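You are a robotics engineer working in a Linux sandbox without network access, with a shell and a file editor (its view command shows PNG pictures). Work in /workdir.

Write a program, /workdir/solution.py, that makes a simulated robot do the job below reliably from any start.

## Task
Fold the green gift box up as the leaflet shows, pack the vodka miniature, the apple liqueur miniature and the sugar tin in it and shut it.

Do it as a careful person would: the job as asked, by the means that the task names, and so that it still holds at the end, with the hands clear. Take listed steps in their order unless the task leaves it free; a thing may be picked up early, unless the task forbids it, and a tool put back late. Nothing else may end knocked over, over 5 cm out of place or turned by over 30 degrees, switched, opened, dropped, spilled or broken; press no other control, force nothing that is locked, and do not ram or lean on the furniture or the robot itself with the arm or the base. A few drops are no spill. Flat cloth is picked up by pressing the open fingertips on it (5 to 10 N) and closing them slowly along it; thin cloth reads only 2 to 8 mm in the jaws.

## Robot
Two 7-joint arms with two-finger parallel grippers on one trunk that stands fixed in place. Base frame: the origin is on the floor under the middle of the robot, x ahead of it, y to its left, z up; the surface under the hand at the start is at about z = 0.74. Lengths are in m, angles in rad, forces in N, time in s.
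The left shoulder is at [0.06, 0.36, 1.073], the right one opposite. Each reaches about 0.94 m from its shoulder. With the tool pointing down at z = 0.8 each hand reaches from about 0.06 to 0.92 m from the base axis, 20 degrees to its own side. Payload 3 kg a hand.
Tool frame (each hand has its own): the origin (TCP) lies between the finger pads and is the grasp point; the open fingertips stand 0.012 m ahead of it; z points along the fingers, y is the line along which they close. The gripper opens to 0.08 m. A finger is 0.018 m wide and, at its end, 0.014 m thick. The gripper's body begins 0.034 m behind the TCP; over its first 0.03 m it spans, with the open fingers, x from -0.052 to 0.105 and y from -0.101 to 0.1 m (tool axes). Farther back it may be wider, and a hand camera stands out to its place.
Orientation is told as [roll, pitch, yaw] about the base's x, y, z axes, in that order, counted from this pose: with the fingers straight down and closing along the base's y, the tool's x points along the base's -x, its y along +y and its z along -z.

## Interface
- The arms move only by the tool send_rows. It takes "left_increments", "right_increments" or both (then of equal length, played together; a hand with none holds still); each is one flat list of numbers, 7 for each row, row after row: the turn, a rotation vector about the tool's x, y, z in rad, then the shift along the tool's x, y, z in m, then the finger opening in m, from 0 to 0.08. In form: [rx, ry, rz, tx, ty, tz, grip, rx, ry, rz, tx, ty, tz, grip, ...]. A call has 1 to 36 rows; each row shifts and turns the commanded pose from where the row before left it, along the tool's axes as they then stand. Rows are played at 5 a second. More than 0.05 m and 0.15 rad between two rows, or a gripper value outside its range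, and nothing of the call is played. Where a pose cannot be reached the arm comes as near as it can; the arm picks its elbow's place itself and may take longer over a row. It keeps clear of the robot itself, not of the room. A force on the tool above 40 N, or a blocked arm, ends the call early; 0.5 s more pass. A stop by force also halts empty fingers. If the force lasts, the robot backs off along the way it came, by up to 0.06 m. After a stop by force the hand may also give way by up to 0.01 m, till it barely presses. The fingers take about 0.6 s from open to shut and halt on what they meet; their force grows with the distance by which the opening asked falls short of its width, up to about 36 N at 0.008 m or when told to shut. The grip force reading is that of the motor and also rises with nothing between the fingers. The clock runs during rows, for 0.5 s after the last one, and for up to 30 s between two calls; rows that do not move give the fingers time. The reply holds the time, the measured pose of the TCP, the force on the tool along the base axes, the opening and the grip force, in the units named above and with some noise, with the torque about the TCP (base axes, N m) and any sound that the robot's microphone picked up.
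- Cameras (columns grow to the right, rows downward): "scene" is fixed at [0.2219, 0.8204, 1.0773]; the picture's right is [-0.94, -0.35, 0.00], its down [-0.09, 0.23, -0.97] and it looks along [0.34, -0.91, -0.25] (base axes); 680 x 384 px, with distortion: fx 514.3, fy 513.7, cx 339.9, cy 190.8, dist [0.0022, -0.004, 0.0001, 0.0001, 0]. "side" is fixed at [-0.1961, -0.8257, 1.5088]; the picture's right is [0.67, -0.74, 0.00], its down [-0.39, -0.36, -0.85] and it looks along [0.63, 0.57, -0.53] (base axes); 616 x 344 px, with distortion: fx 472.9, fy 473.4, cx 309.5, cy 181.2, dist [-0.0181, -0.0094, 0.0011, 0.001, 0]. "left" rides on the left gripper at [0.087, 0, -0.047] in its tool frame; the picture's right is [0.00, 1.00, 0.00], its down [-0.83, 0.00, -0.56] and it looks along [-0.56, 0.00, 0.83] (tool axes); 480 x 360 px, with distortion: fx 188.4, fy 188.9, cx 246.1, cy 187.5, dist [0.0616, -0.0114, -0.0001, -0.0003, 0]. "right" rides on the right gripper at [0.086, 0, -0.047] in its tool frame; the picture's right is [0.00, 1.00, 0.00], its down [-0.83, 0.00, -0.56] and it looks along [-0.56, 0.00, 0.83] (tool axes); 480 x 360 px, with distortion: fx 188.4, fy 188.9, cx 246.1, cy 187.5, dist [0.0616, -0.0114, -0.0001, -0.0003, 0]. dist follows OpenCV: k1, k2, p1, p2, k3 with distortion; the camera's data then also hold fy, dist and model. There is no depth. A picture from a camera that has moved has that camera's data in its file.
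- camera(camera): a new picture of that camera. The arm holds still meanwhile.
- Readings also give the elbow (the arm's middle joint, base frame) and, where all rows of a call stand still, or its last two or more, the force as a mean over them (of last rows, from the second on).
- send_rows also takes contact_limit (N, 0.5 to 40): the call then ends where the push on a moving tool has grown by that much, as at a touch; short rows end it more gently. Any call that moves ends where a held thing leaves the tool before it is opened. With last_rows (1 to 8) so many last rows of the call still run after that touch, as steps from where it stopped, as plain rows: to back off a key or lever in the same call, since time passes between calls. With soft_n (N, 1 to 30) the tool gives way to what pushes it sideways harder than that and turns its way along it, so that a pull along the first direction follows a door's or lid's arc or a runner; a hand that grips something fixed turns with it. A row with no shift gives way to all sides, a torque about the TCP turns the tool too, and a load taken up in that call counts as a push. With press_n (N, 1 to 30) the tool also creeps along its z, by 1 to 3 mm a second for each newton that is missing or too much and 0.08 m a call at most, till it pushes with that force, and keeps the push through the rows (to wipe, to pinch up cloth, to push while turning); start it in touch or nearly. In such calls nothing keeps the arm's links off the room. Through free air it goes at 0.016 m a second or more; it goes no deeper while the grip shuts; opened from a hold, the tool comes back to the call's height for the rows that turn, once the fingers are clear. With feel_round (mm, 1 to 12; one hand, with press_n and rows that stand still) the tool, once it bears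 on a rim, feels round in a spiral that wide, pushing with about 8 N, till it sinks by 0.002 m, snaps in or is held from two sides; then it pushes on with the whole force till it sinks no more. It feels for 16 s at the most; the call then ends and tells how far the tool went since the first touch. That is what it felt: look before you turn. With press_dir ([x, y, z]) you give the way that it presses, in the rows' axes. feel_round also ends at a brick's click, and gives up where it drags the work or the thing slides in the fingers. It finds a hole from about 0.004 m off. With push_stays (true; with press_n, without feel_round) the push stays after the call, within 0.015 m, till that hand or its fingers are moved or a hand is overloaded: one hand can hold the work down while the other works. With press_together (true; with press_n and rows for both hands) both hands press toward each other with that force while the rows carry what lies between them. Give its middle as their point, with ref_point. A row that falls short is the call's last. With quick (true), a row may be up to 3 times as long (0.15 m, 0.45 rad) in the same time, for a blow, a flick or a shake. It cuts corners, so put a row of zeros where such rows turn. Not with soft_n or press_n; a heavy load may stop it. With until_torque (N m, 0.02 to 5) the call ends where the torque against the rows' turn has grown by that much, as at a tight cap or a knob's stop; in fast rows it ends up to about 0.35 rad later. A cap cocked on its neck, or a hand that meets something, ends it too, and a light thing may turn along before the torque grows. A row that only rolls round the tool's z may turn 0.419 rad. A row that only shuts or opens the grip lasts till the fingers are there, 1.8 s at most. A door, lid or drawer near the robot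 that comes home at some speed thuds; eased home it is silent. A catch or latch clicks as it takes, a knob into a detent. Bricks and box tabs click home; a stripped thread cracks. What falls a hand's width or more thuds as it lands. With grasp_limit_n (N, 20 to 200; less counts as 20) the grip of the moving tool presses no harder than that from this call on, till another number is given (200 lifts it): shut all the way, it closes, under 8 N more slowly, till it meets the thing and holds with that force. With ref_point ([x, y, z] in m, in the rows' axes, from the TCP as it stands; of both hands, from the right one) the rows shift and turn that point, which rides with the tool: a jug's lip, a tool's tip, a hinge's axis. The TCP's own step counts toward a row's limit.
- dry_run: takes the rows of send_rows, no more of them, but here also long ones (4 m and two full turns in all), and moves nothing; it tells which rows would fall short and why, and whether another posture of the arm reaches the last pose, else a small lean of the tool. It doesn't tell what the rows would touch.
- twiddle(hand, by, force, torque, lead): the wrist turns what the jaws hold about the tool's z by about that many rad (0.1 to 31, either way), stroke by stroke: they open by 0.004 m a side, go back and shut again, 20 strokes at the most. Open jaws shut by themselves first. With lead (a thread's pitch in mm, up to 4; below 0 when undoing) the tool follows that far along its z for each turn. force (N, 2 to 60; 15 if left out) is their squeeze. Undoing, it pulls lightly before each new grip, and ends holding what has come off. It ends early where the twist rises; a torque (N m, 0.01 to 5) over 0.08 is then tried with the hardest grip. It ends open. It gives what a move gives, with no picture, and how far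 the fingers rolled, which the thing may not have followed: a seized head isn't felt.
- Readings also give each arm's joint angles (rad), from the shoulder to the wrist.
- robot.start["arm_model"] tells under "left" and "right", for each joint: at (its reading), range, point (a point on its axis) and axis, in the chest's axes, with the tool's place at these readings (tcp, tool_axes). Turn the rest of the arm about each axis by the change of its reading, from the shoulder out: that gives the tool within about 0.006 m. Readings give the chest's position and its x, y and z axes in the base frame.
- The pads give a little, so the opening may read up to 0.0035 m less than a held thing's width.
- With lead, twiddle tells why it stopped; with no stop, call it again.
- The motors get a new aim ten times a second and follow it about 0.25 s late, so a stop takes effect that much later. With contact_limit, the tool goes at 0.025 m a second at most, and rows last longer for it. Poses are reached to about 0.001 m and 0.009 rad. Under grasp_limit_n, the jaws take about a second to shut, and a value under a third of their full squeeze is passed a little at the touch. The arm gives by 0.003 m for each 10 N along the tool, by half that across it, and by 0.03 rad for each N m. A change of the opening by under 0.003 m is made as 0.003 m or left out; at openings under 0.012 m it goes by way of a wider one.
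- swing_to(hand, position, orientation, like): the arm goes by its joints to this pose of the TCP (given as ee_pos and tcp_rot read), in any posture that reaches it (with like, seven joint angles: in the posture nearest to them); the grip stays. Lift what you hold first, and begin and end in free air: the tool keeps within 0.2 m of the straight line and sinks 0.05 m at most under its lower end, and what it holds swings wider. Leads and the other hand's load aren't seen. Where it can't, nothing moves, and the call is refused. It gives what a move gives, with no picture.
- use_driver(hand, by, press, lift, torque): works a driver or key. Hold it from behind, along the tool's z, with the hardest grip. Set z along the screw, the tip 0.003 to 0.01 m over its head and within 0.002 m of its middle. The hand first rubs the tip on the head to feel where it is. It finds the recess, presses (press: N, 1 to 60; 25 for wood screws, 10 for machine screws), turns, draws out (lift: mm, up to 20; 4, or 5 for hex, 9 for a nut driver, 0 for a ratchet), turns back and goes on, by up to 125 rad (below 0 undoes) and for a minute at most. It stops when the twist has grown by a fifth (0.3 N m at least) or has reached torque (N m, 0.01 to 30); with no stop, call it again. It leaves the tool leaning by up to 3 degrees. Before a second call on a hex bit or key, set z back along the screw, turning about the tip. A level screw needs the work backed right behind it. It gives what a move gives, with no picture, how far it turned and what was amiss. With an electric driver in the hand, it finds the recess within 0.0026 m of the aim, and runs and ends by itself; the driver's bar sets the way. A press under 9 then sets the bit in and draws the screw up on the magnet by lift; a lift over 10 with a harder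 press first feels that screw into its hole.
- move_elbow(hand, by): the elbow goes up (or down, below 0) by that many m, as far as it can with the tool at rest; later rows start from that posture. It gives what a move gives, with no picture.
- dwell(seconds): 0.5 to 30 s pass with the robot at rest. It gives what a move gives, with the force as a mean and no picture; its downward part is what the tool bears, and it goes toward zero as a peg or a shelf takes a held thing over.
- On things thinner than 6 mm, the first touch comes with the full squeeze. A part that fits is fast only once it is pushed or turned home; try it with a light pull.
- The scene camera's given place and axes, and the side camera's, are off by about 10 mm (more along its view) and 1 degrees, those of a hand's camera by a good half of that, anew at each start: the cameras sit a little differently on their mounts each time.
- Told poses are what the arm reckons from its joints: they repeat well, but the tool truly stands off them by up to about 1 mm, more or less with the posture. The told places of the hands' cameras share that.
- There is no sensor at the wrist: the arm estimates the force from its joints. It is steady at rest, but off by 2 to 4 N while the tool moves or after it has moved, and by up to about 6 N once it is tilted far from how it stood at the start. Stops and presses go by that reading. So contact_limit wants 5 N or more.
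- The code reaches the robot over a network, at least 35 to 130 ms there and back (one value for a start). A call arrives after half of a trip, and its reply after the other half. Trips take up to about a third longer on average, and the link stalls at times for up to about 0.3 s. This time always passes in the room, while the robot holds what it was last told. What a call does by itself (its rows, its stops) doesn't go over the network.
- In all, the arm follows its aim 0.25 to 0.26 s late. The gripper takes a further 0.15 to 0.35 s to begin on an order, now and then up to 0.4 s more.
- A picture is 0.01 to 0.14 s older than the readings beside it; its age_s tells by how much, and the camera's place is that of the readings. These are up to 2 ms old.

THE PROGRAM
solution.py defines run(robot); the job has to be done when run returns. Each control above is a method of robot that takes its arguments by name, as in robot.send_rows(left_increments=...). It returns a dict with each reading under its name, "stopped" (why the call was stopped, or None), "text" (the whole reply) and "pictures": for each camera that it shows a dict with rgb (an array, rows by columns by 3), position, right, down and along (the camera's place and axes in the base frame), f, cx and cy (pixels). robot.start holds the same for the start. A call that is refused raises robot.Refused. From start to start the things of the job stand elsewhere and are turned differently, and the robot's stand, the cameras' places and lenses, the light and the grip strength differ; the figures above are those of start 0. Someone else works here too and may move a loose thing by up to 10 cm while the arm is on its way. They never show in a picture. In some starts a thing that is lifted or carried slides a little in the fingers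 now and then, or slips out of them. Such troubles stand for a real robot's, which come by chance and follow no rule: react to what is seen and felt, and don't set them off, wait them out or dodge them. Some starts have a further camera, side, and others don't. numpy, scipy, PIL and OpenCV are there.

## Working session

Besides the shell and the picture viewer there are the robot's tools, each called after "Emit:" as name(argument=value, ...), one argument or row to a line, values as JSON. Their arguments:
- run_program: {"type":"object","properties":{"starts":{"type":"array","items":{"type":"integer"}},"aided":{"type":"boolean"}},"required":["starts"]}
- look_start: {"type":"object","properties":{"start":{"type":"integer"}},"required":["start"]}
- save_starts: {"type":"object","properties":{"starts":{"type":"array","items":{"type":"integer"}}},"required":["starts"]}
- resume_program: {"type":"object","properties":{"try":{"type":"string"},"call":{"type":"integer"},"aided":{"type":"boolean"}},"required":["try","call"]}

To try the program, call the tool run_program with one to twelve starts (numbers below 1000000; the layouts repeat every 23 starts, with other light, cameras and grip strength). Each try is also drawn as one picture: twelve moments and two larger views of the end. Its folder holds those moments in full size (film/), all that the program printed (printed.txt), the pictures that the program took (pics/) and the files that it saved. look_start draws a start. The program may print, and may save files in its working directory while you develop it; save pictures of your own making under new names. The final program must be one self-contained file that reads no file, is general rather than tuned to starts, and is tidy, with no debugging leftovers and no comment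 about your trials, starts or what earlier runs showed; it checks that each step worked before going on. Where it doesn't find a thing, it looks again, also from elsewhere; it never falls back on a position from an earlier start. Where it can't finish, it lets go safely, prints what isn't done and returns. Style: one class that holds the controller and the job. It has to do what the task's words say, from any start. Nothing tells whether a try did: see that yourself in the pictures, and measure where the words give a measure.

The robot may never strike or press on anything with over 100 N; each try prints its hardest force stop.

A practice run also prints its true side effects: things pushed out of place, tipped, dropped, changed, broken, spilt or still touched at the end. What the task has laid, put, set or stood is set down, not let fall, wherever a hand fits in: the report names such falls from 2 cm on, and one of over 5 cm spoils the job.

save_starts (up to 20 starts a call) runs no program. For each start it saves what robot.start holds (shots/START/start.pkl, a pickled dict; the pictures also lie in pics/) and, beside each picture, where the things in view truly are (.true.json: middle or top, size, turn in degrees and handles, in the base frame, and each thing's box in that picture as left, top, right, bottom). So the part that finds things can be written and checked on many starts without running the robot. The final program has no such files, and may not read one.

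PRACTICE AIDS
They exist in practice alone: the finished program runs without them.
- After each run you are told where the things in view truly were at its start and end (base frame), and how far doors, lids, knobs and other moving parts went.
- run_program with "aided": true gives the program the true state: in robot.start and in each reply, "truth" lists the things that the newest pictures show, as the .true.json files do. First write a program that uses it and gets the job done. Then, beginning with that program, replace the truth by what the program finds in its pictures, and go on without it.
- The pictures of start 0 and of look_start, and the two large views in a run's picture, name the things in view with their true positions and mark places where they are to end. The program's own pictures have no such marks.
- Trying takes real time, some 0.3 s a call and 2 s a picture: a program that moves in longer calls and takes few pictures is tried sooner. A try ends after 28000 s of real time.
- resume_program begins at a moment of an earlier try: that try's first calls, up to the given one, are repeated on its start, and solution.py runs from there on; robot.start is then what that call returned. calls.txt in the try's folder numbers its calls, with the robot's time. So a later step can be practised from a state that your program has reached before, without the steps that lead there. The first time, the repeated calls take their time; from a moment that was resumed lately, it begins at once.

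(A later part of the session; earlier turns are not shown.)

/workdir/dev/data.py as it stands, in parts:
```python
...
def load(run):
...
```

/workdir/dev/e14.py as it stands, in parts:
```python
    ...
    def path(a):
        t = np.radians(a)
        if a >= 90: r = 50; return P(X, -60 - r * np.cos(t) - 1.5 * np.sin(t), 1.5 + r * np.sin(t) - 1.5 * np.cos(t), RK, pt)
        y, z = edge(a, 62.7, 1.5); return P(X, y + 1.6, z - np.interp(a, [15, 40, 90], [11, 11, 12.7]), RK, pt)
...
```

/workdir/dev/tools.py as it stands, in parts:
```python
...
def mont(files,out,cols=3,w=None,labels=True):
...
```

```bash
cd /workdir && cat dev/vis.py && cat dev/data.py && cat st.sh
```

```text
import re

import numpy as np
import cv2
from scipy.spatial.transform import Rotation

HANDS = ('left', 'right')
TABLE = 740.0
DOWN = np.diag([-1.0, 1.0, -1.0])


# ---------------------------------------------------------------------- poses (mm and degrees)

def turn(axis, degrees):
    return cv2.Rodrigues(np.radians(degrees) * np.asarray(axis, float))[0]


def rx(degrees):
    return turn((1, 0, 0), degrees)


def ry(degrees):
    return turn((0, 1, 0), degrees)


def rz(degrees):
    return turn((0, 0, 1), degrees)


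def pose(place, axes=np.eye(3), point=(0, 0, 0)):
    """The pose with these axes that has its own `point` at `place`."""
    T = np.eye(4)
    T[:3, :3] = axes
    T[:3, 3] = np.asarray(place, float) - axes @ np.asarray(point, float)
    return T


def hinge(point, axes):
    return pose(point, axes, point)


def shift(x=0.0, y=0.0, z=0.0):
    return pose((x, y, z))


def on_table(x, y, yaw):
    return pose((x, y, TABLE), rz(yaw))


def moved(T, points):
    return np.asarray(points, float) @ T[:3, :3].T + T[:3, 3]


def inverse(T):
    return np.linalg.inv(T)


def twist(A, B):
    return Rotation.from_matrix(A[:3, :3].T @ B[:3, :3]).as_rotvec()


def blend(A, B, s):
    return pose(A[:3, 3] + s * (B[:3, 3] - A[:3, 3]), A[:3, :3] @ Rotation.from_rotvec(s * twist(A, B)).as_matrix())


def polar(degrees):
    return np.array([np.cos(np.radians(degrees)), np.sin(np.radians(degrees))])


def wrap(degrees):
    return (degrees + 180) % 360 - 180


def steps(a, b, size):
    return np.linspace(a, b, int(np.ceil(abs(b - a) / size)) + 1)


def at_height(points, z):
    return np.c_[points, np.broadcast_to(z, len(points))]


def hand_of(side):
    return 'right' if side > 0 else 'left'


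def outward(side, lean=0.0):
    """Jaws across the box, camera and lean toward this side."""
    return ry(side * lean) @ rz(90 + 90 * side) @ DOWN


ALONG = rz(90) @ DOWN


# ---------------------------------------------------------------------- the blank
# Its frame: the origin under the middle of the floor panel, x to the right, y toward the lid. The card is 3 mm thick.

def both(half):
    return half + [(-x, y) for x, y in half[::-1]]


def across(half):
    return [(x, -y) for x, y in half] + half[::-1]


def cut_blank():
    """Each panel's parent, a point on its crease, the crease's axis and its outline, counter-clockwise."""
    ear = [(100, 65.4), (154, 65.4), (157.5, 69), (157.5, 107), (132, 120.7), (100, 122.6)]
    wing = [(92, 128), (100, 128.8), (110, 133.3), (119, 139.9), (128.7, 150.6), (136.6, 161.6), (146.4, 178.5), (146.4, 218.7), (92, 238.1)]
    panels = {'base': (None, (0, 0), (1, 0), both([(103.4, -61.6), (103.4, 61.6)])),
              'front': ('base', (0, -61.6), (-1, 0), both([(100, -124.4), (100, -61.6)])),
              'back': ('base', (0, 61.6), (1, 0), both([(100, 61.6), (100, 124.6)])),
              'lid': ('back', (0, 124.6), (1, 0), both([(92, 124.6), (92, 243.9)])),
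              'tuck': ('lid', (0, 243.9), (1, 0), both([(88.3, 243.9), (88.3, 282), (86, 289), (81.5, 294.5), (75, 298.7), (67, 300.5)]))}
    for side in (1, -1):
        name = hand_of(side) + ' '
        for part, parent, crease, outline in (
                ('back ear', 'back', 100, ear),
                ('front ear', 'front', 100, [(x, -y) for x, y in ear[::-1]]),
                ('wall', 'base', 103.4, across([(103.4, 63.3), (166.3, 63.3)])),
                ('top', name + 'wall', 166.3, across([(166.3, 59.2), (173.1, 59.2)])),
                ('inner', name + 'top', 173.1, across([(173.1, 59.2), (234.2, 55.9)])),
                ('wing', 'lid', 92, wing)):
            panels[name + part] = (parent, (side * crease, 0), (0, -side), [(side * x, y) for x, y in outline[::side]])
    return panels


PANELS = cut_blank()
NAMES = list(PANELS)
PLACE = ('x', 'y', 'yaw')
MOUNTS = {h: [f'{h} camera {i}' for i in range(6)] for h in HANDS}


def panel_poses(shape):
    """Where each panel's flat coordinates lie in the box's frame, with the creases at these angles."""
    poses = {}
    for name, (parent, point, axis, _) in PANELS.items():
        poses[name] = poses[parent] @ hinge((*point, 1.5), turn((*axis, 0), shape.get(name, 0))) if parent else np.eye(4)
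    return poses


def placed(shape):
    return on_table(*(shape[k] for k in PLACE)) @ np.array(list(panel_poses(shape).values()))


def sides_of(outline):
    """The corners of a convex outline, its sides and their outward normals."""
    corners = np.array(outline, float)
    sides = np.roll(corners, -1, axis=0) - corners
    return corners, sides, sides[:, ::-1] * (1, -1) / np.linalg.norm(sides, axis=1)[:, None]


BOUNDS = [(normals.T, (corners * normals).sum(1)) for corners, _, normals in (sides_of(p[3]) for p in PANELS.values())]


def within(panel, points, margin=0.0):
    normals, offsets = BOUNDS[panel]
    return (points @ normals - offsets < margin).all(-1)


def rim_points():
    """Points round each panel: the panel, the place, the outward normal and the panel beyond (-1 at a cut edge)."""
    rim = []
    for i, (name, (parent, _, _, outline)) in enumerate(PANELS.items()):
        joined = [j for j, other in enumerate(NAMES) if other == parent or PANELS[other][0] == name]
        holes = [[(x + u, y + v) for u, v in both([(2.4, 12.9), (2.4, -12.9)])] for x in (-96.8, 96.8) for y in (-32.6, 32.6)] if not parent else []
        for corner, side, normal in (edge for loop in [outline] + holes for edge in zip(*sides_of(loop))):
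            count = max(round(np.linalg.norm(side) / 5), 1)
            for point in corner + np.outer((np.arange(count) + 0.5) / count, side):
                rim.append((i, point, normal, next((j for j in joined if within(j, point + 0.3 * normal)), -1)))
    return [np.array(column) for column in zip(*rim)]


RIM_PANEL, RIM_POINT, RIM_NORMAL, RIM_BEYOND = rim_points()


# ---------------------------------------------------------------------- seeing the box

def eye_of(view, shape):
    """The camera's pose, with its mount as calibrated."""
    mount = np.array([shape.get(k, 0.0) for k in MOUNTS.get(view['name'], range(6))])
    return view['pose'] @ pose(mount[:3], turn(mount[3:], 1))


def project(view, eye, points):
    local = (points - eye[:3, 3]) @ eye[:3, :3]
    flat = local[..., :2] / np.maximum(local[..., 2:], 2)
    r2 = np.minimum((flat ** 2).sum(-1, keepdims=True), 3)
    return flat * (1 + view['dist'][0] * r2 + view['dist'][1] * r2 ** 2) * view['focal'] + view['centre']


def sample(image, pixels):
    return cv2.remap(image, pixels.astype(np.float32), None, cv2.INTER_LINEAR, borderMode=cv2.BORDER_REPLICATE)


def in_frame(view, pixels, margin=4):
    return ((pixels > margin) & (pixels < np.array(view['green'].shape[::-1]) - 1 - margin)).all(-1)


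def behind_hands(view, eye, points):
    """Which of these points a part of either hand hides."""
    hidden = np.zeros(len(points), bool)
    for hand, (T, width) in view['hands'].items():
        parts = [((-34, -103, -110), (34, 103, -32)), ((-56, -92, -420), (56, 92, -100)), ((-54, -30, -92), (-30, 30, -42))]
        parts += [((30, -20, -95), (114, 20, -38))] * (hand != view['name'])
        for s in (1, -1):
            parts += [((-11, s * (width / 2 - 2), -15), (11, s * (width / 2 + 18), 14)), ((-12, s * (width / 2 + 3), -34), (12, s * (width / 2 + 28), -12))]
        source = moved(inverse(T), eye[:3, 3])
        rays = moved(inverse(T), points) - source + 1e-9
        for part in parts:
            ends = (np.array(part)[:, None] - source) / rays
            hidden |= np.maximum(ends.min(0).max(1), 0) < np.minimum(ends.max(0).min(1), 1)
    return hidden


def edges_in(view, shape):
    """The card's edges that this view should show: panel, place on it, pixel, outward normal, and whether only green lies behind."""
    eye, poses = eye_of(view, shape), placed(shape)
    T, cut = poses[RIM_PANEL], RIM_BEYOND < 0
    source = np.einsum('ni,nij->nj', eye[:3, 3] - T[:, :3, 3], T[:, :3, :3])
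    out = at_height(RIM_NORMAL, 0)
    along, sight = np.cross((0, 0, 1), out), source - at_height(RIM_POINT, 1.5)
    sight /= np.linalg.norm(sight, axis=1)[:, None]
    away = np.cross(along, sight) * np.sign(sight[:, 2:])
    away /= np.linalg.norm(away, axis=1)[:, None] + 1e-9
    onward = np.einsum('nki,nkj,nj->ni', T[:, :3, :3], poses[RIM_BEYOND][:, :3, :3], out)
    local = at_height(RIM_POINT, 1.5) + 1.5 * np.where(cut[:, None], np.sign(sight) * (0, 0, 1), away)
    world = np.einsum('nij,nj->ni', T[:, :3, :3], local) + T[:, :3, 3]
    pixel = project(view, eye, world)
    tangent = project(view, eye, world + np.einsum('nij,nj->ni', T[:, :3, :3], along)) - pixel
    size = np.linalg.norm(tangent, axis=1) + 1e-9
    normal = tangent[:, ::-1] * (-1, 1) * np.sign(sight[:, 2:]) / size[:, None]
    keep = in_frame(view, pixel) & (cut | ((onward * away).sum(1) < -0.05)) & (np.abs(sight[:, 2]) > 0.1)
    keep[keep] = ~behind_hands(view, eye, world[keep])
    backed = np.zeros(len(keep), bool)
    for j, P in enumerate(poses):
        start = moved(inverse(P), eye[:3, 3])
        ray = moved(inverse(P), world) - start
        share = (1.5 - start[2]) / (ray[:, 2] + 1e-9)
        met = within(j, start[:2] + share[:, None] * ray[:, :2], 1.5) & (share > 0) & (RIM_PANEL != j) & (RIM_BEYOND != j)
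        gap = (share - 1) * np.linalg.norm(ray, axis=1)
        keep &= ~(met & (gap < 4))
        backed |= met
    backed &= ~(cut & ((out * sight).sum(1) * size > 0.4))
    return [a[keep] for a in (RIM_PANEL, local, pixel, normal, backed, np.minimum(size, 1))]


def find_edges(view, pixel, normal, backed, reach):
    """How far along each normal the green changes most like a card's edge, and how clearly."""
    offsets = np.arange(-reach - 2, reach + 3)
    line = pixel[:, None] + offsets[:, None] * normal[:, None]
    tangent = (normal[:, ::-1] * (1, -1))[:, None]
    profile = np.mean([sample(view['green'], line + t * tangent) for t in (-2.4, -1.2, 0, 1.2, 2.4)], axis=0)
    fall = profile[:, :-2] - profile[:, 2:]
    fall[backed] = np.abs(fall[backed])
    before, peak, after = fall[:, :-2], fall[:, 1:-1], fall[:, 2:]
    level = np.maximum(profile[:, :-4], profile[:, 4:])
    clear = np.clip((peak - 3) / (0.3 * np.maximum(level, 12)) - 0.3, 0, 1) * (peak >= before) * (peak > after) * (profile[:, :-4] > 7)
    best = (clear * np.exp(-(offsets[2:-2] / reach) ** 2)).argmax(1)[:, None]
    before, peak, after, clear = (np.take_along_axis(a, best, 1)[:, 0] for a in (before, peak, after, clear))
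    return best[:, 0] - reach + np.clip((after - before) / np.maximum(2 * (2 * peak - before - after), 1e-6), -0.5, 0.5), clear


def fit(views, guess, doubt, reaches=(10, 7, 5, 3, 2, 2)):
    """Fits the values named in `doubt` to the edges in the views. Returns the shape, the share of edges found and the doubt left."""
    shape, keys = dict(guess), list(doubt)
    firmness = 1 / np.array([doubt[k] for k in keys]) ** 2
    for reach in reaches:
        nudged = [dict(shape, **{k: shape.get(k, 0) + 0.05}) for k in keys]
        poses = [placed(other) for other in nudged]
        rows = []
        for view in views:
            panel, local, pixel, normal, backed, size = edges_in(view, shape)
            if len(panel):
                slopes = [((project(view, eye_of(view, other), np.einsum('nij,nj->ni', P[panel, :3, :3], local) + P[panel, :3, 3]) - pixel) * normal).sum(1) / 0.05
                          for other, P in zip(nudged, poses)]
                rows.append((np.array(slopes).T, *find_edges(view, pixel, normal, backed, reach), size, backed))
        if not rows:
            return shape, 0.0, doubt
        slopes, offset, clear, size, backed = (np.concatenate(column) for column in zip(*rows))
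        step = np.zeros(len(keys))
        for scale in np.geomspace(reach, max(reach / 8, 0.4), 8):
            weight = 0.5 * clear * size / (1 + ((offset - slopes @ step) / (1.5 * scale)) ** 2) ** 2 / scale ** 2
            normal_matrix = slopes.T @ (slopes * weight[:, None]) + np.diag(firmness)
            step = np.linalg.solve(normal_matrix, slopes.T @ (weight * offset) - firmness * [shape.get(k, 0) - guess.get(k, 0) for k in keys])
        shape.update({k: shape.get(k, 0) + d for k, d in zip(keys, step)})
    found = (clear > 0.3) & (np.abs(offset - slopes @ step) < 1.5)
    return shape, (found * size)[~backed].sum() / (size[~backed].sum() + 5), dict(zip(keys, np.sqrt(np.diag(np.linalg.inv(normal_matrix)))))


def make_view(name, picture, hands):
    rgb = np.asarray(picture['rgb'], np.float32)
    axes = Rotation.from_matrix(np.array([picture[k] for k in ('right', 'down', 'along')]).T).as_matrix()
    return {'name': name, 'hands': hands, 'rgb': rgb, 'green': cv2.GaussianBlur(rgb @ np.float32([-0.5, 1, -0.5]), (0, 0), 0.6),
            'pose': pose(np.array(picture['position']) * 1e3, axes), 'dist': picture.get('dist', (0, 0)),
            'focal': (picture['f'], picture.get('fy', picture['f'])), 'centre': (picture['cx'], picture['cy'])}


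def climb(score, start, strides, rounds=5):
    """Pattern search for the highest score."""
    best, strides = np.array(start, float), np.diag(np.array(strides, float))
    top = score(best)
    while rounds:
        value, trial = max(((score(t), t) for t in np.r_[best + strides, best - strides]), key=lambda pair: pair[0])
        if value > top:
            top, best = value, trial
        else:
            strides, rounds = strides / 2, rounds - 1
    return top, best


def silhouette(size, polygons):
    mask = np.zeros(size, np.uint8)
    for polygon in polygons:
        cv2.fillPoly(mask, [np.int32(np.clip(polygon, -2000, 2000) * 16)], 1, shift=4)
    return mask


def is_green(view):
    return view['green'] > 0.2 * view['rgb'][..., 1] + 3


def search_box(views, shape):
    """The shape at the place where its silhouette covers the green in the views best."""
    outlines = [moved(T, at_height(PANELS[name][3], 1.5)) for name, T in panel_poses(shape).items()]
    points, cuts = np.concatenate(outlines), np.cumsum([len(o) for o in outlines])[:-1]
    eyes, gains = [eye_of(view, shape) for view in views], []
    for view, eye in zip(views, eyes):
        green = is_green(view)[::4, ::4]
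        rays = (np.indices(green.shape)[::-1].reshape(2, -1).T * 4 - view['centre']) / view['focal']
        hidden = behind_hands(view, eye, moved(eye, at_height(rays, 1) * 300)).reshape(green.shape)
        gains.append(np.where(green, 1.0, -1.0 * ~hidden))

    def score(place):
        world = moved(on_table(*place), points)
        return sum((silhouette(gain.shape, np.split(project(view, eye, world) / 4, cuts)) * gain).sum() for view, eye, gain in zip(views, eyes, gains))

    grid = [(x, y) for x in range(300, 750, 80) for y in range(-320, 450, 80)]
    starts = [max(((*p, yaw) for p in grid), key=score) for yaw in range(-270, 90, 30)]
    return dict(shape, **dict(zip(PLACE, max((climb(score, s, (32, 32, 12)) for s in starts), key=lambda pair: pair[0])[1])))
import sys, glob, json, pickle, cv2, numpy as np
sys.path.insert(0, '/workdir/dev')
from vis import *
def mine(k):
    for a, b in (('front wall', 'front'), ('back wall', 'back'), ('tuck flap', 'tuck'), ('outer wall', 'wall'), ('wall top', 'top'), ('inner wall', 'inner'), ('lid wing', 'wing')): k = k.replace(a, b)
    return k
def true_box(t):
    b = t['green gift box']; c = np.array(b['centre']); yaw = b['yaw']; num = []
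    for k, off in (('tuck flap', 90), ('lid', 90), ('back wall', 90), ('left inner wall', 180), ('right inner wall', 0), ('left wall top', 180), ('right wall top', 0), ('left outer wall', 180), ('right outer wall', 0), ('front wall', -90)):
        if k in t and 'pivot' in t[k] and t[k].get('at') == b.get('at'):
            v = np.array(t[k]['pivot']) - c
            d = (np.degrees(np.arctan2(v[1], v[0])) - off - yaw + 180) % 360 - 180
            if abs(d) < 1 and np.linalg.norm(v) > 0.1: num.append(d)
    if num: yaw += np.mean(num)
    return pose([c[0] * 1e3, c[1] * 1e3, TABLE], rz(yaw))
def picture(f):
    p = {k: np.array(v) if isinstance(v, list) else v for k, v in json.load(open(f[:-4] + '.json')).items()}
    p['rgb'] = cv2.imread(f)[..., ::-1].copy(); return p
def load(run):
    d = glob.glob(f'/workdir/runs/{run}')[0]; out = []
    with open(glob.glob(d + '/**/views.pkl', recursive=True)[0], 'rb') as f:
        while True:
            try: out.append(pickle.load(f))
            except EOFError: break
    fs = [f for f in sorted(glob.glob(d + '/pics/*.png'), key=lambda f: int(f.split('/')[-1].split('_')[0])) if '/000_' not in f][-len(out):]
    for o, f in zip(out, fs):
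        assert o['camera'] in f.split('/')[-1]
        o['file'] = f
        if 'green gift box' in o['truth']: o['true'] = true_box(o['truth']); o['folds'] = {mine(k): v['now'] for k, v in o['truth'].items() if 'now' in v}
    return out
def hands_of(st):
    return {h: (pose(np.array(st[h + '_ee_pos']) * 1e3, Rotation.from_euler('xyz', st[h + '_tcp_rot']).as_matrix() @ DOWN), st[h + '_grip_width'] * 1e3) for h in HANDS}
def view(o): return make_view(o['camera'], picture(o['file']), hands_of(o['state']))
def shape_of(o):
    T = o['true']; return dict(o['folds'], x=T[0, 3], y=T[1, 3], yaw=np.degrees(np.arctan2(T[1, 0], T[0, 0])))
def draw(v, shape, z=2):
    im = cv2.resize(np.clip(v['rgb'][..., ::-1], 0, 255).astype('u1'), None, fx=z, fy=z, interpolation=cv2.INTER_CUBIC)
    panel, local, pixel, normal, backed, size = edges_in(v, shape)
    if not len(panel): return im
    off, clear = find_edges(v, pixel, normal, backed, 2)
    for p, n, b, o, c in zip(pixel, normal, backed, off, clear):
        q = (p + .5) * z - .5; good = c > .3 and abs(o) < 1.5
        cv2.line(im, tuple((q * 16).astype(int)), tuple(((q + 3 * n) * 16).astype(int)), ((0, 255, 255) if not b else (255, 255, 0)) if good else ((0, 0, 255) if not b else (255, 0, 255)), 1, cv2.LINE_AA, 4)
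    return im
#!/bin/bash
# usage: [UNTIL=stage] [V='("a","b")'] ./st.sh [run stage_done]
cd /workdir
python3 - "$@" <<'PY'
import sys, glob, base64, pickle, os
res = 'None'
if len(sys.argv) > 2:
    f = glob.glob(f'runs/{sys.argv[1]}*/**/after_{sys.argv[2]}.pkl', recursive=True)[0]
    raw = open(f, 'rb').read(); res = repr(base64.b64encode(raw).decode()); print('resume', f.split('/')[1], 'call', pickle.loads(raw)['n'])
src = open('dev/main.py').read().split('\n\ndef run(robot):')[0]
open('solution.py', 'w').write(src + open('dev/wrap.py').read() + f"\nRESUME = {res}\nUNTIL = {os.environ.get('UNTIL')!r}\nVERBOSE = {os.environ.get('V', 'True')}\n")
PY
```

```bash
cd /workdir && cat dev/wrap.py && cat dev/x1.py && cat dev/x4.py && cat dev/fake.py && cat dev/lay.py && ls runs | tail -30
```

```text
# ---- practice wrapper (never part of the final file)
import pickle, base64, time
np.set_printoptions(precision=1, suppress=True, linewidth=200)
SHORT = {'front wall': 'F', 'back wall': 'B', 'tuck flap': 'tuck', 'lid': 'lid'}
for _s in ('left', 'right'):
    SHORT.update({f'{_s} {a}': _s[0] + b for a, b in (('front ear', 'fe'), ('back ear', 'be'), ('outer wall', 'o'), ('wall top', 't'), ('inner wall', 'i'), ('lid wing', 'w'))})
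def mine(k):
    for a, b in (('front wall', 'front'), ('back wall', 'back'), ('tuck flap', 'tuck'), ('outer wall', 'wall'), ('wall top', 'top'), ('inner wall', 'inner'), ('lid wing', 'wing')): k = k.replace(a, b)
    return k
class Dev(GiftBox):
    def __init__(s, robot):
        s.n = 0; s.truth = {}; s.sounds = []; s.shown = {}
        super().__init__(robot); s.take(robot.start)
    def take(s, rep):
        t = rep.get('truth')
        if t:
            if isinstance(t, dict): t = t.get('things', t)
            for x in t: s.truth[x['name'].replace('green gift box ', '')] = dict(x, at=s.n)
        for l in (rep.get('text') or '').split('\n'):
            if any(k in l for k in ('click', 'sound', 'heard', 'thud')): s.sounds.append(l[:80])
    def call(s, control, **a):
        r = super().call(control, **a); s.n += 1; s.take(r)
        if control == 'camera' and type(s.robot).__name__ != 'Fake':
            with open('views.pkl', 'ab') as f: pickle.dump(dict(n=s.n, camera=a['camera'], state={k: v for k, v in s.state.items() if k not in ('pictures', 'text', 'truth', 'arm_model')}, truth=dict(s.truth), tag=getattr(s, 'tag', ''), box=s.box, fold=dict(s.fold)), f)
        return r
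    def look(s, cams):
        n0 = s.n
        for c in cams: s.call('camera', camera=c)
        return n0
    def note(s, text, *cams):
        if text == 'back raised' and type(s.robot).__name__ == 'Fake':
            for x in s.robot.things:
                if x['name'].endswith('back wall'): x['now'] = 25
        if not VERBOSE or (VERBOSE is not True and not any(text.startswith(v) for v in VERBOSE)): return
        n0 = s.look(('scene', 'left', 'right')); b = s.truth['green gift box']
        d = (np.linalg.inv(s.box) @ np.r_[np.array(b['centre']) * 1e3, 1])[:3]
        ang = ' '.join(f"{SHORT[k]}={s.truth[k]['now']:.1f}" for k in SHORT if k in s.truth and s.truth[k]['at'] > n0 and (abs(s.truth[k]['now'] - s.shown.get(k, 0)) > 0.6))
        s.shown.update({k: v['now'] for k, v in s.truth.items() if k in SHORT and v['at'] > n0 and abs(v['now'] - s.shown.get(k, 0)) > 0.6})
        print(f"#{s.n} {text}: box{np.round(d).astype(int) if b['at'] > n0 else '?'} {ang} |", ' '.join(f"{h[0]} w={s.width(h):.1f} F={np.round(s.box[:3,:3].T@s.force(h)).astype(int)}" for h in HANDS), *s.sounds); s.sounds = []
    def true_box(s):
        b = s.truth['green gift box']; c = np.array(b['centre']); yaw = b['yaw']; num = []
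        for k, off in (('tuck flap', 90), ('lid', 90), ('back wall', 90), ('left inner wall', 180), ('right inner wall', 0), ('left wall top', 180), ('right wall top', 0), ('left outer wall', 180), ('right outer wall', 0), ('front wall', -90)):
            if k in s.truth and 'pivot' in s.truth[k] and s.truth[k]['at'] == b['at']:
                v = np.array(s.truth[k]['pivot']) - c
                d = (np.degrees(np.arctan2(v[1], v[0])) - off - yaw + 180) % 360 - 180
                if abs(d) < 1 and np.linalg.norm(v) > 0.1: num.append(d)
        if num: yaw += np.mean(num)
        return pose([c[0] * 1e3, c[1] * 1e3, TABLE], rz(yaw))
    def locate(s):
        s.look(('scene', 'left', 'right')); s.box = s.true_box()
        s.fold = {mine(k): v['now'] for k, v in s.truth.items() if k in SHORT}
        s.things = {k: pose([*np.array(v['centre'][:2]) * 1e3, TABLE], rz(v['yaw'])) for k, v in s.truth.items() if k in ('vodka miniature', 'apple liqueur miniature', 'sugar tin')}
def run(robot):
    c = Dev(robot); names = list(c.STAGES)
    if RESUME:
        st = pickle.loads(base64.b64decode(RESUME)); first = st.pop('_next'); c.__dict__.update(st); names = names[names.index(first):] if first in names else names[names.index(st['_done']) + 1:]
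    try:
        for i, n in enumerate(names):
            getattr(c, 'stage_' + n)()
            st = {k: v for k, v in c.__dict__.items() if k not in ('robot', 'state')}; st['_done'] = n; st['_next'] = None
            if type(robot).__name__ != 'Fake': pickle.dump(st, open(f'after_{n}.pkl', 'wb'))
            print(f'== {n} done at call {c.n}, t={c.state["clock"]}')
            if n == UNTIL: break
    except Trouble as e:
        print('TROUBLE', e, c.state['text'][:300].split('clock')[0], *[np.round(c.state[h + '_joint angles'], 2).tolist() for h in HANDS]); globals()['VERBOSE'] = True; c.note('trouble')

def run(robot):
    s = Dev(robot); s.locate(); c = s.box[:3, 3]
    try:
        for h, side in (('left', -1), ('right', 1)):
            s.swing(h, pose((430, -side * 230, TABLE + 380), ry(10) @ DOWN))
        s.tag = 'cal'; s.look(HANDS)
        for dx, dy, z, yaw, lean in ((-40, 130, 150, 0, 0), (40, 190, 130, 90, 15), (60, 90, 50, 90, 0)):
            s.play({hand_of(side): [pose(c + (dx, -side * dy, z), rz(side * yaw) @ ry(-lean) @ DOWN)] for side in (-1, 1)})
            s.look(HANDS)
        s.tag = ''
        def stop(y, z):
            return pose((-130, y, z), rx(-1.6) @ outward(-1), (0, 39, 12))
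        def finger(y, z):
            return pose((-80, y, z), outward(1), (0, -52, 12))
        s.play({'left': [s.box @ stop(125, 60)], 'right': [s.box @ shift(x=170) @ finger(-135, 60)]}, {'left': 78, 'right': 76})
        s.play({'left': [s.box @ stop(125, 8)], 'right': [s.box @ finger(-131, 40), s.box @ finger(-131, 5)]})
        s.note('above')
        s.move('left', stop(124.5, 2), stop(122.3, 0.6), stop(122.3, -3.5), speed=10)
        s.note('holder')
        s.move('right', finger(-131, -2), speed=10)
        print('touch', (np.linalg.inv(s.box) @ s.measured('right') @ (0, -52, 12, 1)).round(2), s.force('right'), 'stop', (np.linalg.inv(s.box) @ s.measured('left') @ (0, 39, 12, 1)).round(2))
        z0 = (np.linalg.inv(s.box) @ s.measured('right') @ (0, -52, 12, 1))[2] + 0.6
        s.move('right', finger(-131, z0 + 1), finger(-127, z0), speed=10)
        print('free', (np.linalg.inv(s.box) @ s.measured('right') @ (0, -52, 12, 1)).round(2), s.force('right'))
        def on_edge(angle, radius, below):
            c, n = polar(angle)
            return finger(-61.6 - radius * c - below * n, z0 + below + radius * n - below * c)
        R = 56
        s.move('right', on_edge(0, R, 1), speed=10)
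        print('pre', (np.linalg.inv(s.box) @ s.measured('right') @ (0, -52, 12, 1)).round(2), s.force('right'))
        a0 = 0
        for a in (6, 14, 28, 45):
            s.move('right', *[on_edge(b, R, 1) for b in steps(a0, a, 4)[1:]], speed=20); a0 = a
            s.note(f'lift {a}')
        s.wait(3)
        s.note('held')
        s.move('right', finger(-140, 50))
        s.note('rest')
    except Trouble as e:
        print('TROUBLE', e); s.note('trouble')

def run(robot):
    s = Dev(robot); s.locate(); c = (s.box @ (0, 46, 0, 1))[:3]
    for k, (x, y, z) in enumerate(((420, 230, 380), (560, 300, 340))):
        for side in (-1, 1): s.swing(hand_of(side), pose((x, -side * y, TABLE + z), ry(14) @ DOWN))
        s.tag = 'over'; s.look(HANDS)
    s.tag = 'cal'
    for dx, dy, z, yaw, lean in ((-70, 150, 150, 0, 0), (0, 190, 130, 90, 15), (0, 110, 70, 90, 0)):
        s.play({hand_of(side): [pose(c + (dx, -side * dy, z), rz(side * yaw) @ ry(-lean) @ DOWN)] for side in (-1, 1)})
        s.look(HANDS)
    s.things = {k: pose([*np.array(v['centre'][:2]) * 1e3, TABLE], rz(v['yaw'])) for k, v in s.truth.items() if k in ('vodka miniature', 'apple liqueur miniature', 'sugar tin')}
    s.park('left'); s.park('right')
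    for name, thing in s.things.items():
        hand = 'left' if 'tin' in name else 'right'
        grips = [pose((0, -3, 18), rz(a) @ DOWN) for a in (90, -90)] if hand == 'right' else [pose((0, 0, 23), rz(a) @ DOWN) for a in range(0, 360, 15)]
        G = thing @ min(grips, key=lambda G: (thing @ G)[0, 0])
        s.swing(hand, shift(z=70) @ G); s.tag = 'above ' + name; s.look([hand])
        s.play({hand: [G]}, {hand: 72}); s.pinch(hand); s.play({hand: [shift(z=70) @ G]}); s.tag = 'held ' + name; s.look([hand]); print(name, s.width(hand))
        s.play({hand: [shift(z=1) @ G]}); s.let_go(hand, 80)
"""Kinematic stand-in for the robot: reports reach errors and arm-arm distance."""
import re, os, sys, pickle, json, glob, importlib.util, io, contextlib
sys.path.insert(0, '/workdir/dev')
from geo import *
from lib0 import rpy_of, rv
class Fake:
    fake = True
    class Refused(Exception): pass
    def __init__(s, n):
        s.start = pickle.load(open(f'/workdir/shots/{n}/start.pkl', 'rb'))
        s.things = sum([json.load(open(f))['things'] for f in glob.glob(f'/workdir/shots/{n}/pics/*.true.json')], [])
        s.start['truth'] = s.things
        s.q = {h: np.array(s.start[h + '_joint angles']) for h in ('left', 'right')}
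        s.T = {h: pose(s.start[h + '_ee_pos'], rot_of(s.start[h + '_tcp_rot'])) for h in s.q}
        s.w = {h: .08 for h in s.q}; s.t = 0; s.n = 0; s.log = []
    def rep(s):
        o = {'clock': round(s.t, 1), 'stopped': None, 'text': '', 'truth': s.things}
        for h in s.q:
            o.update({h + '_ee_pos': s.T[h][:3, 3].copy(), h + '_tcp_rot': rpy_of(s.T[h][:3, :3]), h + '_ft_force': np.zeros(3), h + '_torque': np.zeros(3), h + '_grip_width': s.w[h], h + '_gripper_force': 0., h + '_joint angles': s.q[h], h + '_elbow': frames(h, s.q[h])[3][:3, 3]})
        return o
    def send_rows(s, left_increments=None, right_increments=None, **kw):
        rows = {h: np.reshape(v, (-1, 7)) for h, v in (('left', left_increments), ('right', right_increments)) if v is not None}
        s.n += 1; worst = 0; near = (999,); low = (999,)
        for i in range(len(next(iter(rows.values())))):
            for h, r in rows.items():
                r = r[i]; assert np.linalg.norm(r[:3]) <= .1501 and np.linalg.norm(r[3:6]) <= .05 and 0 <= r[6] <= .08, r
                s.T[h] = s.T[h] @ pose(r[3:6], rv(r[:3])); s.w[h] = r[6]
                s.q[h], e = ik(h, s.T[h], s.q[h]); worst = max(worst, e)
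            A = {h: arm_parts(h, s.q[h], s.w[h]) for h in s.q}
            near = min(near, nearest(A['left'], A['right'])[0])
            low = min([low] + [(round(float(V[:, 2].min() - .74) * 1e3, 1), h, k) for h in A for k, V in A[h].items() if k[0] != 'f'])
            s.t += .2
        s.t += .6
        if worst > .002 or near[0] < 15 or low[0] < 15: s.log.append(f'call {s.n}: reach err {worst*1e3:.0f} near {near} low {low}')
        return s.rep()
    def camera(s, camera):
        s.n += 1; return {'pictures': {camera: s.start['pictures'].get(camera)}, 'truth': s.things}
    def move_elbow(s, hand, by):
        q = s.q[hand]; z0 = frames(hand, q)[3][2, 3]; sg = 1 if hand == 'left' else -1
        for _ in range(200):
            F = frames(hand, q)
            if abs(F[3][2, 3] - z0) >= abs(by): break
            n = np.linalg.svd(jac(hand, F))[2][-1] * .02
            if (frames(hand, q + n)[3][1, 3] - F[3][1, 3]) * sg * by > 0: n = -n
            q, e = ik(hand, s.T[hand], q + n)
        s.q[hand] = q; s.n += 1; s.log.append(f'elbow {hand} {np.round(q,2)} {np.round(F[3][:3,3],2)}'); return s.rep()
    def swing_to(s, hand, position, orientation, like=None):
        s.T[hand] = pose(position, rot_of(orientation)); s.q[hand], e = ik(hand, s.T[hand], like, 100); s.n += 1
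        if e > .002: s.log.append(f'swing {hand} err {e}')
        return s.rep()
    def dwell(s, seconds): s.n += 1; return s.rep()
if __name__ == '__main__':
    spec = importlib.util.spec_from_file_location('sol', '/workdir/solution.py'); m = importlib.util.module_from_spec(spec); spec.loader.exec_module(m)
    for n in sys.argv[1:]:
        f = Fake(int(n))
        out = io.StringIO()
        with contextlib.redirect_stdout(out): m.run(f)
        print(' '.join(f'{a}:{b}' for a, b in re.findall(r'== (\w+) done at call (\d+)', out.getvalue())))
        print(n, 'calls', f.n, 't %.0f' % f.t); print('\n'.join('   ' + l for l in [l for l in f.log if int((re.findall(r'call (\d+)', l) or [9999])[0]) >= int(os.environ.get('FROM', 0))][:20]))
import json,glob,numpy as np,pickle
def truth(n):
    t={}
    for f in glob.glob(f'/workdir/shots/{n}/pics/*.true.json'):
        for x in json.load(open(f))['things']: t[x['name'].replace('green gift box ','')]=x
    return t
if __name__=='__main__':
  for n in range(23):
    t=truth(n); b=t['green gift box']; c=np.array(b['centre'][:2])*1e3; a=np.radians(b['yaw']); R=np.array([[np.cos(a),np.sin(a)],[-np.sin(a),np.cos(a)]])
    st=pickle.load(open(f'/workdir/shots/{n}/start.pkl','rb'))
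    print(n,c.round().astype(int),round(b['yaw']),*[f"{k[0]}{np.round(np.array(t[k]['centre'][:2])*1e3).astype(int)}" for k in('vodka miniature','apple liqueur miniature','sugar tin') if k in t],'cam',np.round(st['pictures']['scene']['position'],2),'side' if 'side' in st['pictures'] else '', [k for k in t if not any(w in k for w in('wall','ear','lid','tuck','mini','tin','box','inside'))])
043_start22
044_start22
045_start22
046_start22
047_start22
048_start22
049_start22
050_start22
051_start22
052_start13
052_start15
052_start6
052_start9
054_start13
054_start16
054_start6
054_start9
055_start13
056_start4
056_start9
057_start4
057_start9
058_start11
058_start26
058_start39
058_start42
058_start43
058_start44
058_start46
058_start5
```

```bash
cd /workdir && cat dev/geo.py && cat dev/tools.py && cat dev/top.py && cat dev/x3.py && ls shots/3 shots/3/pics
```

```text
"""Offline geometry: Panda FK/IK, convex hulls of arm, hand and box, distances."""
import numpy as np, itertools, cv2
from scipy.optimize import nnls
from scipy.spatial import ConvexHull
from scipy.spatial.transform import Rotation as Rot
import sys; sys.path.insert(0, '/workdir/dev')
from lib0 import pose, rx, ry, rz, R0, logR, lerp, shifted, rot_of
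DH = [(0, .333, 0), (0, 0, -90), (0, .316, 90), (.0825, 0, 90), (-.0825, .384, -90), (0, 0, 90), (.088, 0, 90)]
LO = np.array([-2.862, -1.728, -2.862, 0.105, -2.862, -0.576, -3.648]); HI = np.array([2.862, 1.728, 2.862, 3.037, 2.862, 3.124, 2.077])
def std(h, r):
    s = 1 if h == 'right' else -1
    return np.array([s * r[0], r[1], s * r[2], -r[3], s * r[4], np.pi - r[5], s * r[6] + np.pi / 4])
_RX = {a: rx(a) for a in (0, 90, -90)}
def frames(h, r):
    T = pose([0.06, 0.36 if h == 'left' else -0.36, 0.74]); out = []
    for (a, d, al), q in zip(DH, std(h, r)):
        c, s = np.cos(q), np.sin(q)
        T = T @ pose(np.array([a, 0, 0]) + _RX[al] @ [0, 0, d], _RX[al] @ np.array([[c, -s, 0], [s, c, 0], [0, 0, 1]])); out.append(T)
    out.append(T @ TOOL)
    return out
TOOL = pose([0, 0, 0.207], rz(135))
def jac(h, F):
    s = 1 if h == 'right' else -1
    sg = [s, 1, s, -1, s, -1, s]
    z = np.array([F[i][:3, 2] * sg[i] for i in range(7)]); p = np.array([F[i][:3, 3] for i in range(7)])
    return np.vstack([np.cross(z, F[7][:3, 3] - p).T, z.T])
HOME = np.array([0.15, 0.0, 0.1, 2.2, 0, 0.9, 0.25])
def ik(h, T, r=None, n=30):
    r = HOME.copy() if r is None else np.array(r, float)
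    for _ in range(n):
        F = frames(h, r); e = np.r_[T[:3, 3] - F[7][:3, 3], logR(T[:3, :3] @ F[7][:3, :3].T)]
        if np.abs(e).max() < 1e-4: break
        J = jac(h, F); free = np.ones(7)
        for _k in range(3):
            Jf = J * free; d = Jf.T @ np.linalg.solve(Jf @ Jf.T + 1e-4 * np.eye(6), e)
            d *= min(1, 0.3 / np.abs(d).max()); bad = ((r + d < LO) | (r + d > HI)) & (free > 0)
            if not bad.any(): break
            free[bad] = 0
        r = np.clip(r + d, LO, HI)
    return r, float(np.linalg.norm(e[:3]) + 0.1 * np.linalg.norm(e[3:]))
def track(h, T, r=None):
    r = HOME.copy() if r is None else r; A = frames(h, r)[7]
    k = int(max(np.linalg.norm(T[:3, 3] - A[:3, 3]) / .04, np.linalg.norm(logR(A[:3, :3].T @ T[:3, :3])) / .15)) + 1
    for i in range(k): r, e = ik(h, lerp(A, T, (i + 1) / k), r)
    return r, e
def box8(x, y, z): return np.array(list(itertools.product(x, y, z)), float)
def cyl(c, ax, r, a, b, n=12):
    t = np.arange(n) * 2 * np.pi / n; u = np.eye(3)[(ax + 1) % 3]; v = np.eye(3)[(ax + 2) % 3]
    return np.vstack([np.array(c) + np.eye(3)[ax] * s + r * (np.cos(t)[:, None] * u + np.sin(t)[:, None] * v) for s in (a, b)])
def hand_parts(w):
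    w = w * 500; P = {}
    for s, nm in ((1, 'f+'), (-1, 'f-')):
        P[nm] = np.vstack([box8([-9, 9], [s * w, s * (w + 14)], [12, -8]), box8([-10.5, 10.5], [s * w, s * (w + 26)], [-30, -42])])
    P['body'] = np.vstack([box8([-19, 19], [-101, 100], [-34]), box8([-27, 27], [-104, 100], [-70]), box8([-31.6, 31.6], [-100, 90], [-100]), box8([-15, 15], [-104, 0], [-122])])
    P['bbox'] = box8([-52, -31], [-20, 20], [-90, -44])
    P['cam'] = box8([-13, 13], [-13, 13], [-13, 13]) @ ry(-34).T + [92, 0, -58]
    P['stick'] = np.vstack([box8([30], [-5, 5], [-90, -100]), box8([90], [-5, 5], [-58, -68])])
    P['l7'] = np.vstack([cyl([0, 0, 0], 2, 44, -100, -155), box8([-34, 34], [88], [-105, -125])])
    return {k: v / 1e3 for k, v in P.items()}
LINK = {3: np.vstack([cyl([0, 0, 0], 2, 55, -50, 110), cyl([-82.5, 0, 0], 1, 55, 80, 124)]),
        4: [np.vstack([cyl([0, 0, 0], 2, 55, -265, -200), cyl([0, 70, 0], 2, 35, -160, -150)]), np.vstack([cyl([0, 75, 0], 2, 33, -160, -150), cyl([0, 0, 0], 1, 50, 42, 120)])],
        5: np.vstack([cyl([0, 0, 0], 2, 47, -44, 56), cyl([88, 0, 0], 1, 44, -51, 82)])}
FLIP = {'left': -1, 'right': 1}
def tf(T, V): return V @ T[:3, :3].T + T[:3, 3]
def hand_at(T, w): return {k: tf(T, v) for k, v in hand_parts(w).items()}
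def arm_parts(h, r, w):
    F = frames(h, r); P = hand_at(F[7], w)
    m = FLIP[h]
    P['l4'] = tf(F[3], LINK[3] * [1, 1, m] / 1e3); P['l5a'] = tf(F[4], LINK[4][0] * [1, m, 1] / 1e3); P['l5b'] = tf(F[4], LINK[4][1] * [1, m, 1] / 1e3); P['l6'] = tf(F[5], LINK[5] * [1, 1, m] / 1e3)
    return P
def dist(A, B):
    c = A.mean(0); M = np.zeros((5, len(A) + len(B)))
    M[:3, :len(A)] = (A - c).T; M[:3, len(A):] = -(B - c).T; M[3, :len(A)] = 30; M[4, len(A):] = 30
    x, res = nnls(M, np.array([0, 0, 0, 30., 30.]), maxiter=2000)
    return res
def nearest(PA, PB, k=1, skip=()):
    out = []
    for a, A in PA.items():
        for b, B in PB.items():
            if (a, b) in skip: continue
            gap = np.linalg.norm(np.maximum(0, np.maximum(A.min(0) - B.max(0), B.min(0) - A.max(0))))
            out.append((gap, a, b))
    out.sort(); res = []
    for g, a, b in out:
        if len(res) >= k and g > sorted(res)[k - 1][0] / 1e3: break
        res.append((round(dist(PA[a], PB[b]) * 1e3, 1), a, b))
    return sorted(res)[:k]
def mirror(p): return [(-x, y) for x, y in p]
def rect(x0, x1, y0, y1): return [(x0, y0), (x1, y0), (x1, y1), (x0, y1)]
# name: (parent, hinge point, hinge axis, outline)
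PANELS = {'base': (None, None, None, rect(-103.4, 103.4, -61.6, 61.6)),
          'F': ('base', (0, -61.6), (-1, 0), rect(-100, 100, -124.3, -61.6)), 'B': ('base', (0, 61.6), (1, 0), rect(-100, 100, 61.6, 124.6)),
          'lid': ('B', (0, 124.6), (1, 0), rect(-92, 92, 124.6, 243.9)), 'tuck': ('lid', (0, 243.9), (1, 0), [(-90, 243.9), (90, 243.9), (90, 282), (84, 295), (72, 300), (-72, 300), (-84, 295), (-90, 282)])}
for s, n in ((1, 'r'), (-1, 'l')):
    m = (lambda p: p) if s > 0 else mirror
    ear = [(100, 65), (157.5, 66), (157.5, 107), (132, 121), (100, 122.5)]
    PANELS[n + 'be'] = ('B', (s * 100, 0), (0, -s), m(ear)); PANELS[n + 'fe'] = ('F', (s * 100, 0), (0, -s), m([(x, -y) for x, y in ear]))
    PANELS[n + 'o'] = ('base', (s * 103.4, 0), (0, -s), m(rect(103.4, 166.3, -63.5, 63.5)))
    PANELS[n + 't'] = (n + 'o', (s * 166.3, 0), (0, -s), m(rect(166.3, 173.1, -60, 60)))
    PANELS[n + 'i'] = (n + 't', (s * 173.1, 0), (0, -s), m([(173.1, -59.5), (234, -55.5), (234, 55.5), (173.1, 59.5)]))
    PANELS[n + 'w'] = ('lid', (s * 92, 0), (0, -s), m([(92, 126.5), (100, 127), (112, 133.3), (125.3, 146), (146.5, 178), (146.5, 222), (92, 240)]))
def box_frames(B, ang):
    F = {}
    for n, (par, p, a, _) in PANELS.items():
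        if par is None: F[n] = B; continue
        R = Rot.from_rotvec(np.array([a[0], a[1], 0.]) * np.radians(ang.get(n, 0))).as_matrix(); p = np.array([p[0], p[1], 1.5]) / 1e3
        F[n] = F[par] @ pose(p - R @ p, R)
    return F
def box_parts(B, ang):
    F = box_frames(B, ang)
    return {n: tf(F[n], np.array([(x, y, z) for x, y in PANELS[n][3] for z in (0, 3)]) / 1e3) for n in PANELS}
def draw(parts, cam, img, colour=None):
    """parts: list of (vertices, colour); cam: function points -> (u, v, depth)."""
    faces = []
    for V, col in parts:
        H = ConvexHull(V, qhull_options='QJ'); u, v, d = cam(V)
        for f, eq in zip(H.simplices, H.equations):
            faces.append((np.c_[u[f], v[f], d[f]], np.array(col) * (0.55 + 0.45 * abs(eq[:3] @ [0.3, 0.45, 0.84]))))
    Z = np.full(img.shape[:2], 1e9)
    for t, col in faces:
        x0, y0 = np.maximum(np.floor(t[:, :2].min(0)).astype(int), 0); x1, y1 = np.minimum(np.ceil(t[:, :2].max(0)).astype(int) + 1, img.shape[1::-1])
        M = np.c_[t[:, :2], np.ones(3)]
        if x1 <= x0 or y1 <= y0 or abs(np.linalg.det(M)) < 1e-3: continue
        X, Y = np.meshgrid(np.arange(x0, x1), np.arange(y0, y1)); b = np.stack([X, Y, np.ones_like(X)], -1) @ np.linalg.inv(M)
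        z = b @ t[:, 2]; m = (b >= -1e-6).all(-1) & (z < Z[y0:y1, x0:x1])
        Z[y0:y1, x0:x1][m] = z[m]; img[y0:y1, x0:x1][m] = col
    return img
def ortho(parts, centre, az, el, scale=1000, size=(420, 420)):
    f = -np.array([np.cos(np.radians(el)) * np.cos(np.radians(az)), np.cos(np.radians(el)) * np.sin(np.radians(az)), np.sin(np.radians(el))])
    r = np.array([-np.sin(np.radians(az)), np.cos(np.radians(az)), 0]); dn = np.cross(f, r)
    return draw(parts, lambda V: ((V - centre) @ r * scale + size[0] / 2, (V - centre) @ dn * scale + size[1] / 2, (V - centre) @ f), np.full((size[1], size[0], 3), 245, np.uint8))
import cv2,numpy as np,glob,sys
def project(p,P):
    d=np.asarray(P,float)-p['position']
    z=d@p['along']; x=d@p['right']/z; y=d@p['down']/z
    k1,k2,p1,p2,k3=p['dist']; r2=x*x+y*y; f=1+k1*r2+k2*r2*r2+k3*r2**3
    u=p['cx']+p['f']*(x*f+2*p1*x*y+p2*(r2+2*x*x)); v=p['cy']+p['fy']*(y*f+p1*(r2+2*y*y)+2*p2*x*y)
    bad=(z<=0.01)|(r2>3.5)
    return np.where(bad,-99,u),np.where(bad,-99,v)
def mont(files,out,cols=3,w=None,labels=True):
    ims=[cv2.imread(f) if isinstance(f,str) else f for f in files]
    w=w or 1800//cols
    ims=[cv2.resize(i,(w,int(i.shape[0]*w/i.shape[1])),interpolation=cv2.INTER_CUBIC) for i in ims]
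    h=max(i.shape[0] for i in ims)
    ims=[np.pad(i,((0,h-i.shape[0]),(0,0),(0,0))) for i in ims]
    if labels:
        for i,f in zip(ims,files):
            if isinstance(f,str): cv2.putText(i,f.split('/')[-1][:-4],(5,18),0,0.55,(0,0,255),2)
    while len(ims)%cols: ims.append(ims[0]*0)
    cv2.imwrite(out,np.vstack([np.hstack(ims[i:i+cols]) for i in range(0,len(ims),cols)]))
if __name__=='__main__':
    # usage: tools.py run glob cols [width] [from] [to]
    run=sorted(glob.glob('/workdir/runs/*'))[-1] if sys.argv[1]=='last' else glob.glob('/workdir/runs/'+sys.argv[1]+'*')[0]
    fs=sorted(sum([glob.glob(run+'/'+g) for g in sys.argv[2].split(',')],[]))
    a=int(sys.argv[5]) if len(sys.argv)>5 else 0; b=int(sys.argv[6]) if len(sys.argv)>6 else None
    print(run,len(fs))
    mont(fs[a:b],'/workdir/v/m.png',int(sys.argv[3]),int(sys.argv[4]) if len(sys.argv)>4 else None)
import sys; sys.path.insert(0,'/workdir/dev')
from lay import *; from tools import *
def top(n, res=4):
    st=pickle.load(open(f'/workdir/shots/{n}/start.pkl','rb'))
    xs=np.arange(1050,100,-res); ys=np.arange(700,-600,-res)
    X,Y=np.meshgrid(xs,ys,indexing='ij'); P=np.stack([X,Y,X*0+740],-1)/1e3
    out=np.zeros(X.shape+(3,),np.uint8)
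    for c in ('scene',):
        p=st['pictures'][c]; p={k:(np.array(v) if isinstance(v,list) else v) for k,v in p.items()}
        u,v=project(p,P); im=cv2.remap(np.asarray(p['rgb'])[...,::-1].copy(),u.astype('f'),v.astype('f'),cv2.INTER_LINEAR)
        out=im
    cv2.putText(out,str(n),(5,25),0,0.8,(0,0,255),2)
    for x in (160,400,600,800): cv2.line(out,(0,(1050-x)//res),(12,(1050-x)//res),(0,255,255),1)
    cv2.line(out,(700//res,0),(700//res,out.shape[0]),(0,255,255),1)
    return out
if __name__=='__main__': mont([top(n) for n in range(23)],'/workdir/v/m.png',6,325)

def run(robot):
    s = Dev(robot); s.locate()
    first = True
    for r, y0, tilt in ((135, 0, 4), (105, 35, 4), (135, 0, 0)):
      print('r', r, 'y', y0, 'tilt', tilt)
      def hands(frames, z): return {hand_of(side): [F @ pose((side * r, 0, z), outward(side, tilt) @ rx(tilt), (9, 14, 12)) for F in frames] for side in (-1, 1)}
      for d, a, z, v in (((0, 60), 0, 1, 40), ((0, -60), 0, 1, 150), ((0, 60), 0, -1, 80), ((0, 0), 20, 1, 40), ((0, 0), -20, 1, 150), ((0, 0), 20, -1, 80), ((0, 0), -20, 2, 80), ((0, -60), 0, 2, 80)):
        B = s.box; hub = (B @ (0, y0, 0, 1))[:3]; yaw = np.degrees(np.arctan2(B[1, 0], B[0, 0]))
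        fr = [pose(hub + t * np.r_[d, 0], rz(yaw + t * a)) for t in np.linspace(0, 1, 5)]
        if first:
            for h, w in hands(fr[:1], 200).items(): s.swing(h, w[0])
            first = False
        s.play(hands(fr[:1], 8), {h: 0 for h in HANDS})
        try:
            s.play(hands(fr[:1], z), speed=15); f0 = [s.force(h)[2] for h in HANDS]
            s.play(hands(fr[1:], z), speed=v); f1 = [s.force(h) for h in HANDS]
        except Trouble as e: print(str(e)[:90])
        s.play({h: [shift(z=50) @ s.aim[h]] for h in HANDS})
        s.look(('left', 'scene')); s.box = s.true_box()
        print(d, a, z, v, '->', (s.box @ (0, y0, 0, 1))[:2] - hub[:2], np.degrees(twist(B, s.box)[2]).round(1), *f0, *f1)
shots/3:
pics
start.pkl

shots/3/pics:
000_left.json
000_left.png
000_left.true.json
000_right.json
000_right.png
000_right.true.json
000_scene.json
000_scene.png
000_scene.true.json
000_side.json
000_side.png
000_side.true.json
```

```bash
cd /workdir
cat > /tmp/a.py <<'E'
import sys; sys.path.insert(0,'/workdir/dev')
from data import *; from tools import mont
ims=[]
for n in (26,43,42,11):
    O=load(f'058_start{n}')
    ims+=[o['file'] for o in O if o['tag']=='over']
mont(ims,'/workdir/v/m.png',4,480)
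E
python3 /tmp/a.py
```

```text
(no output)
```

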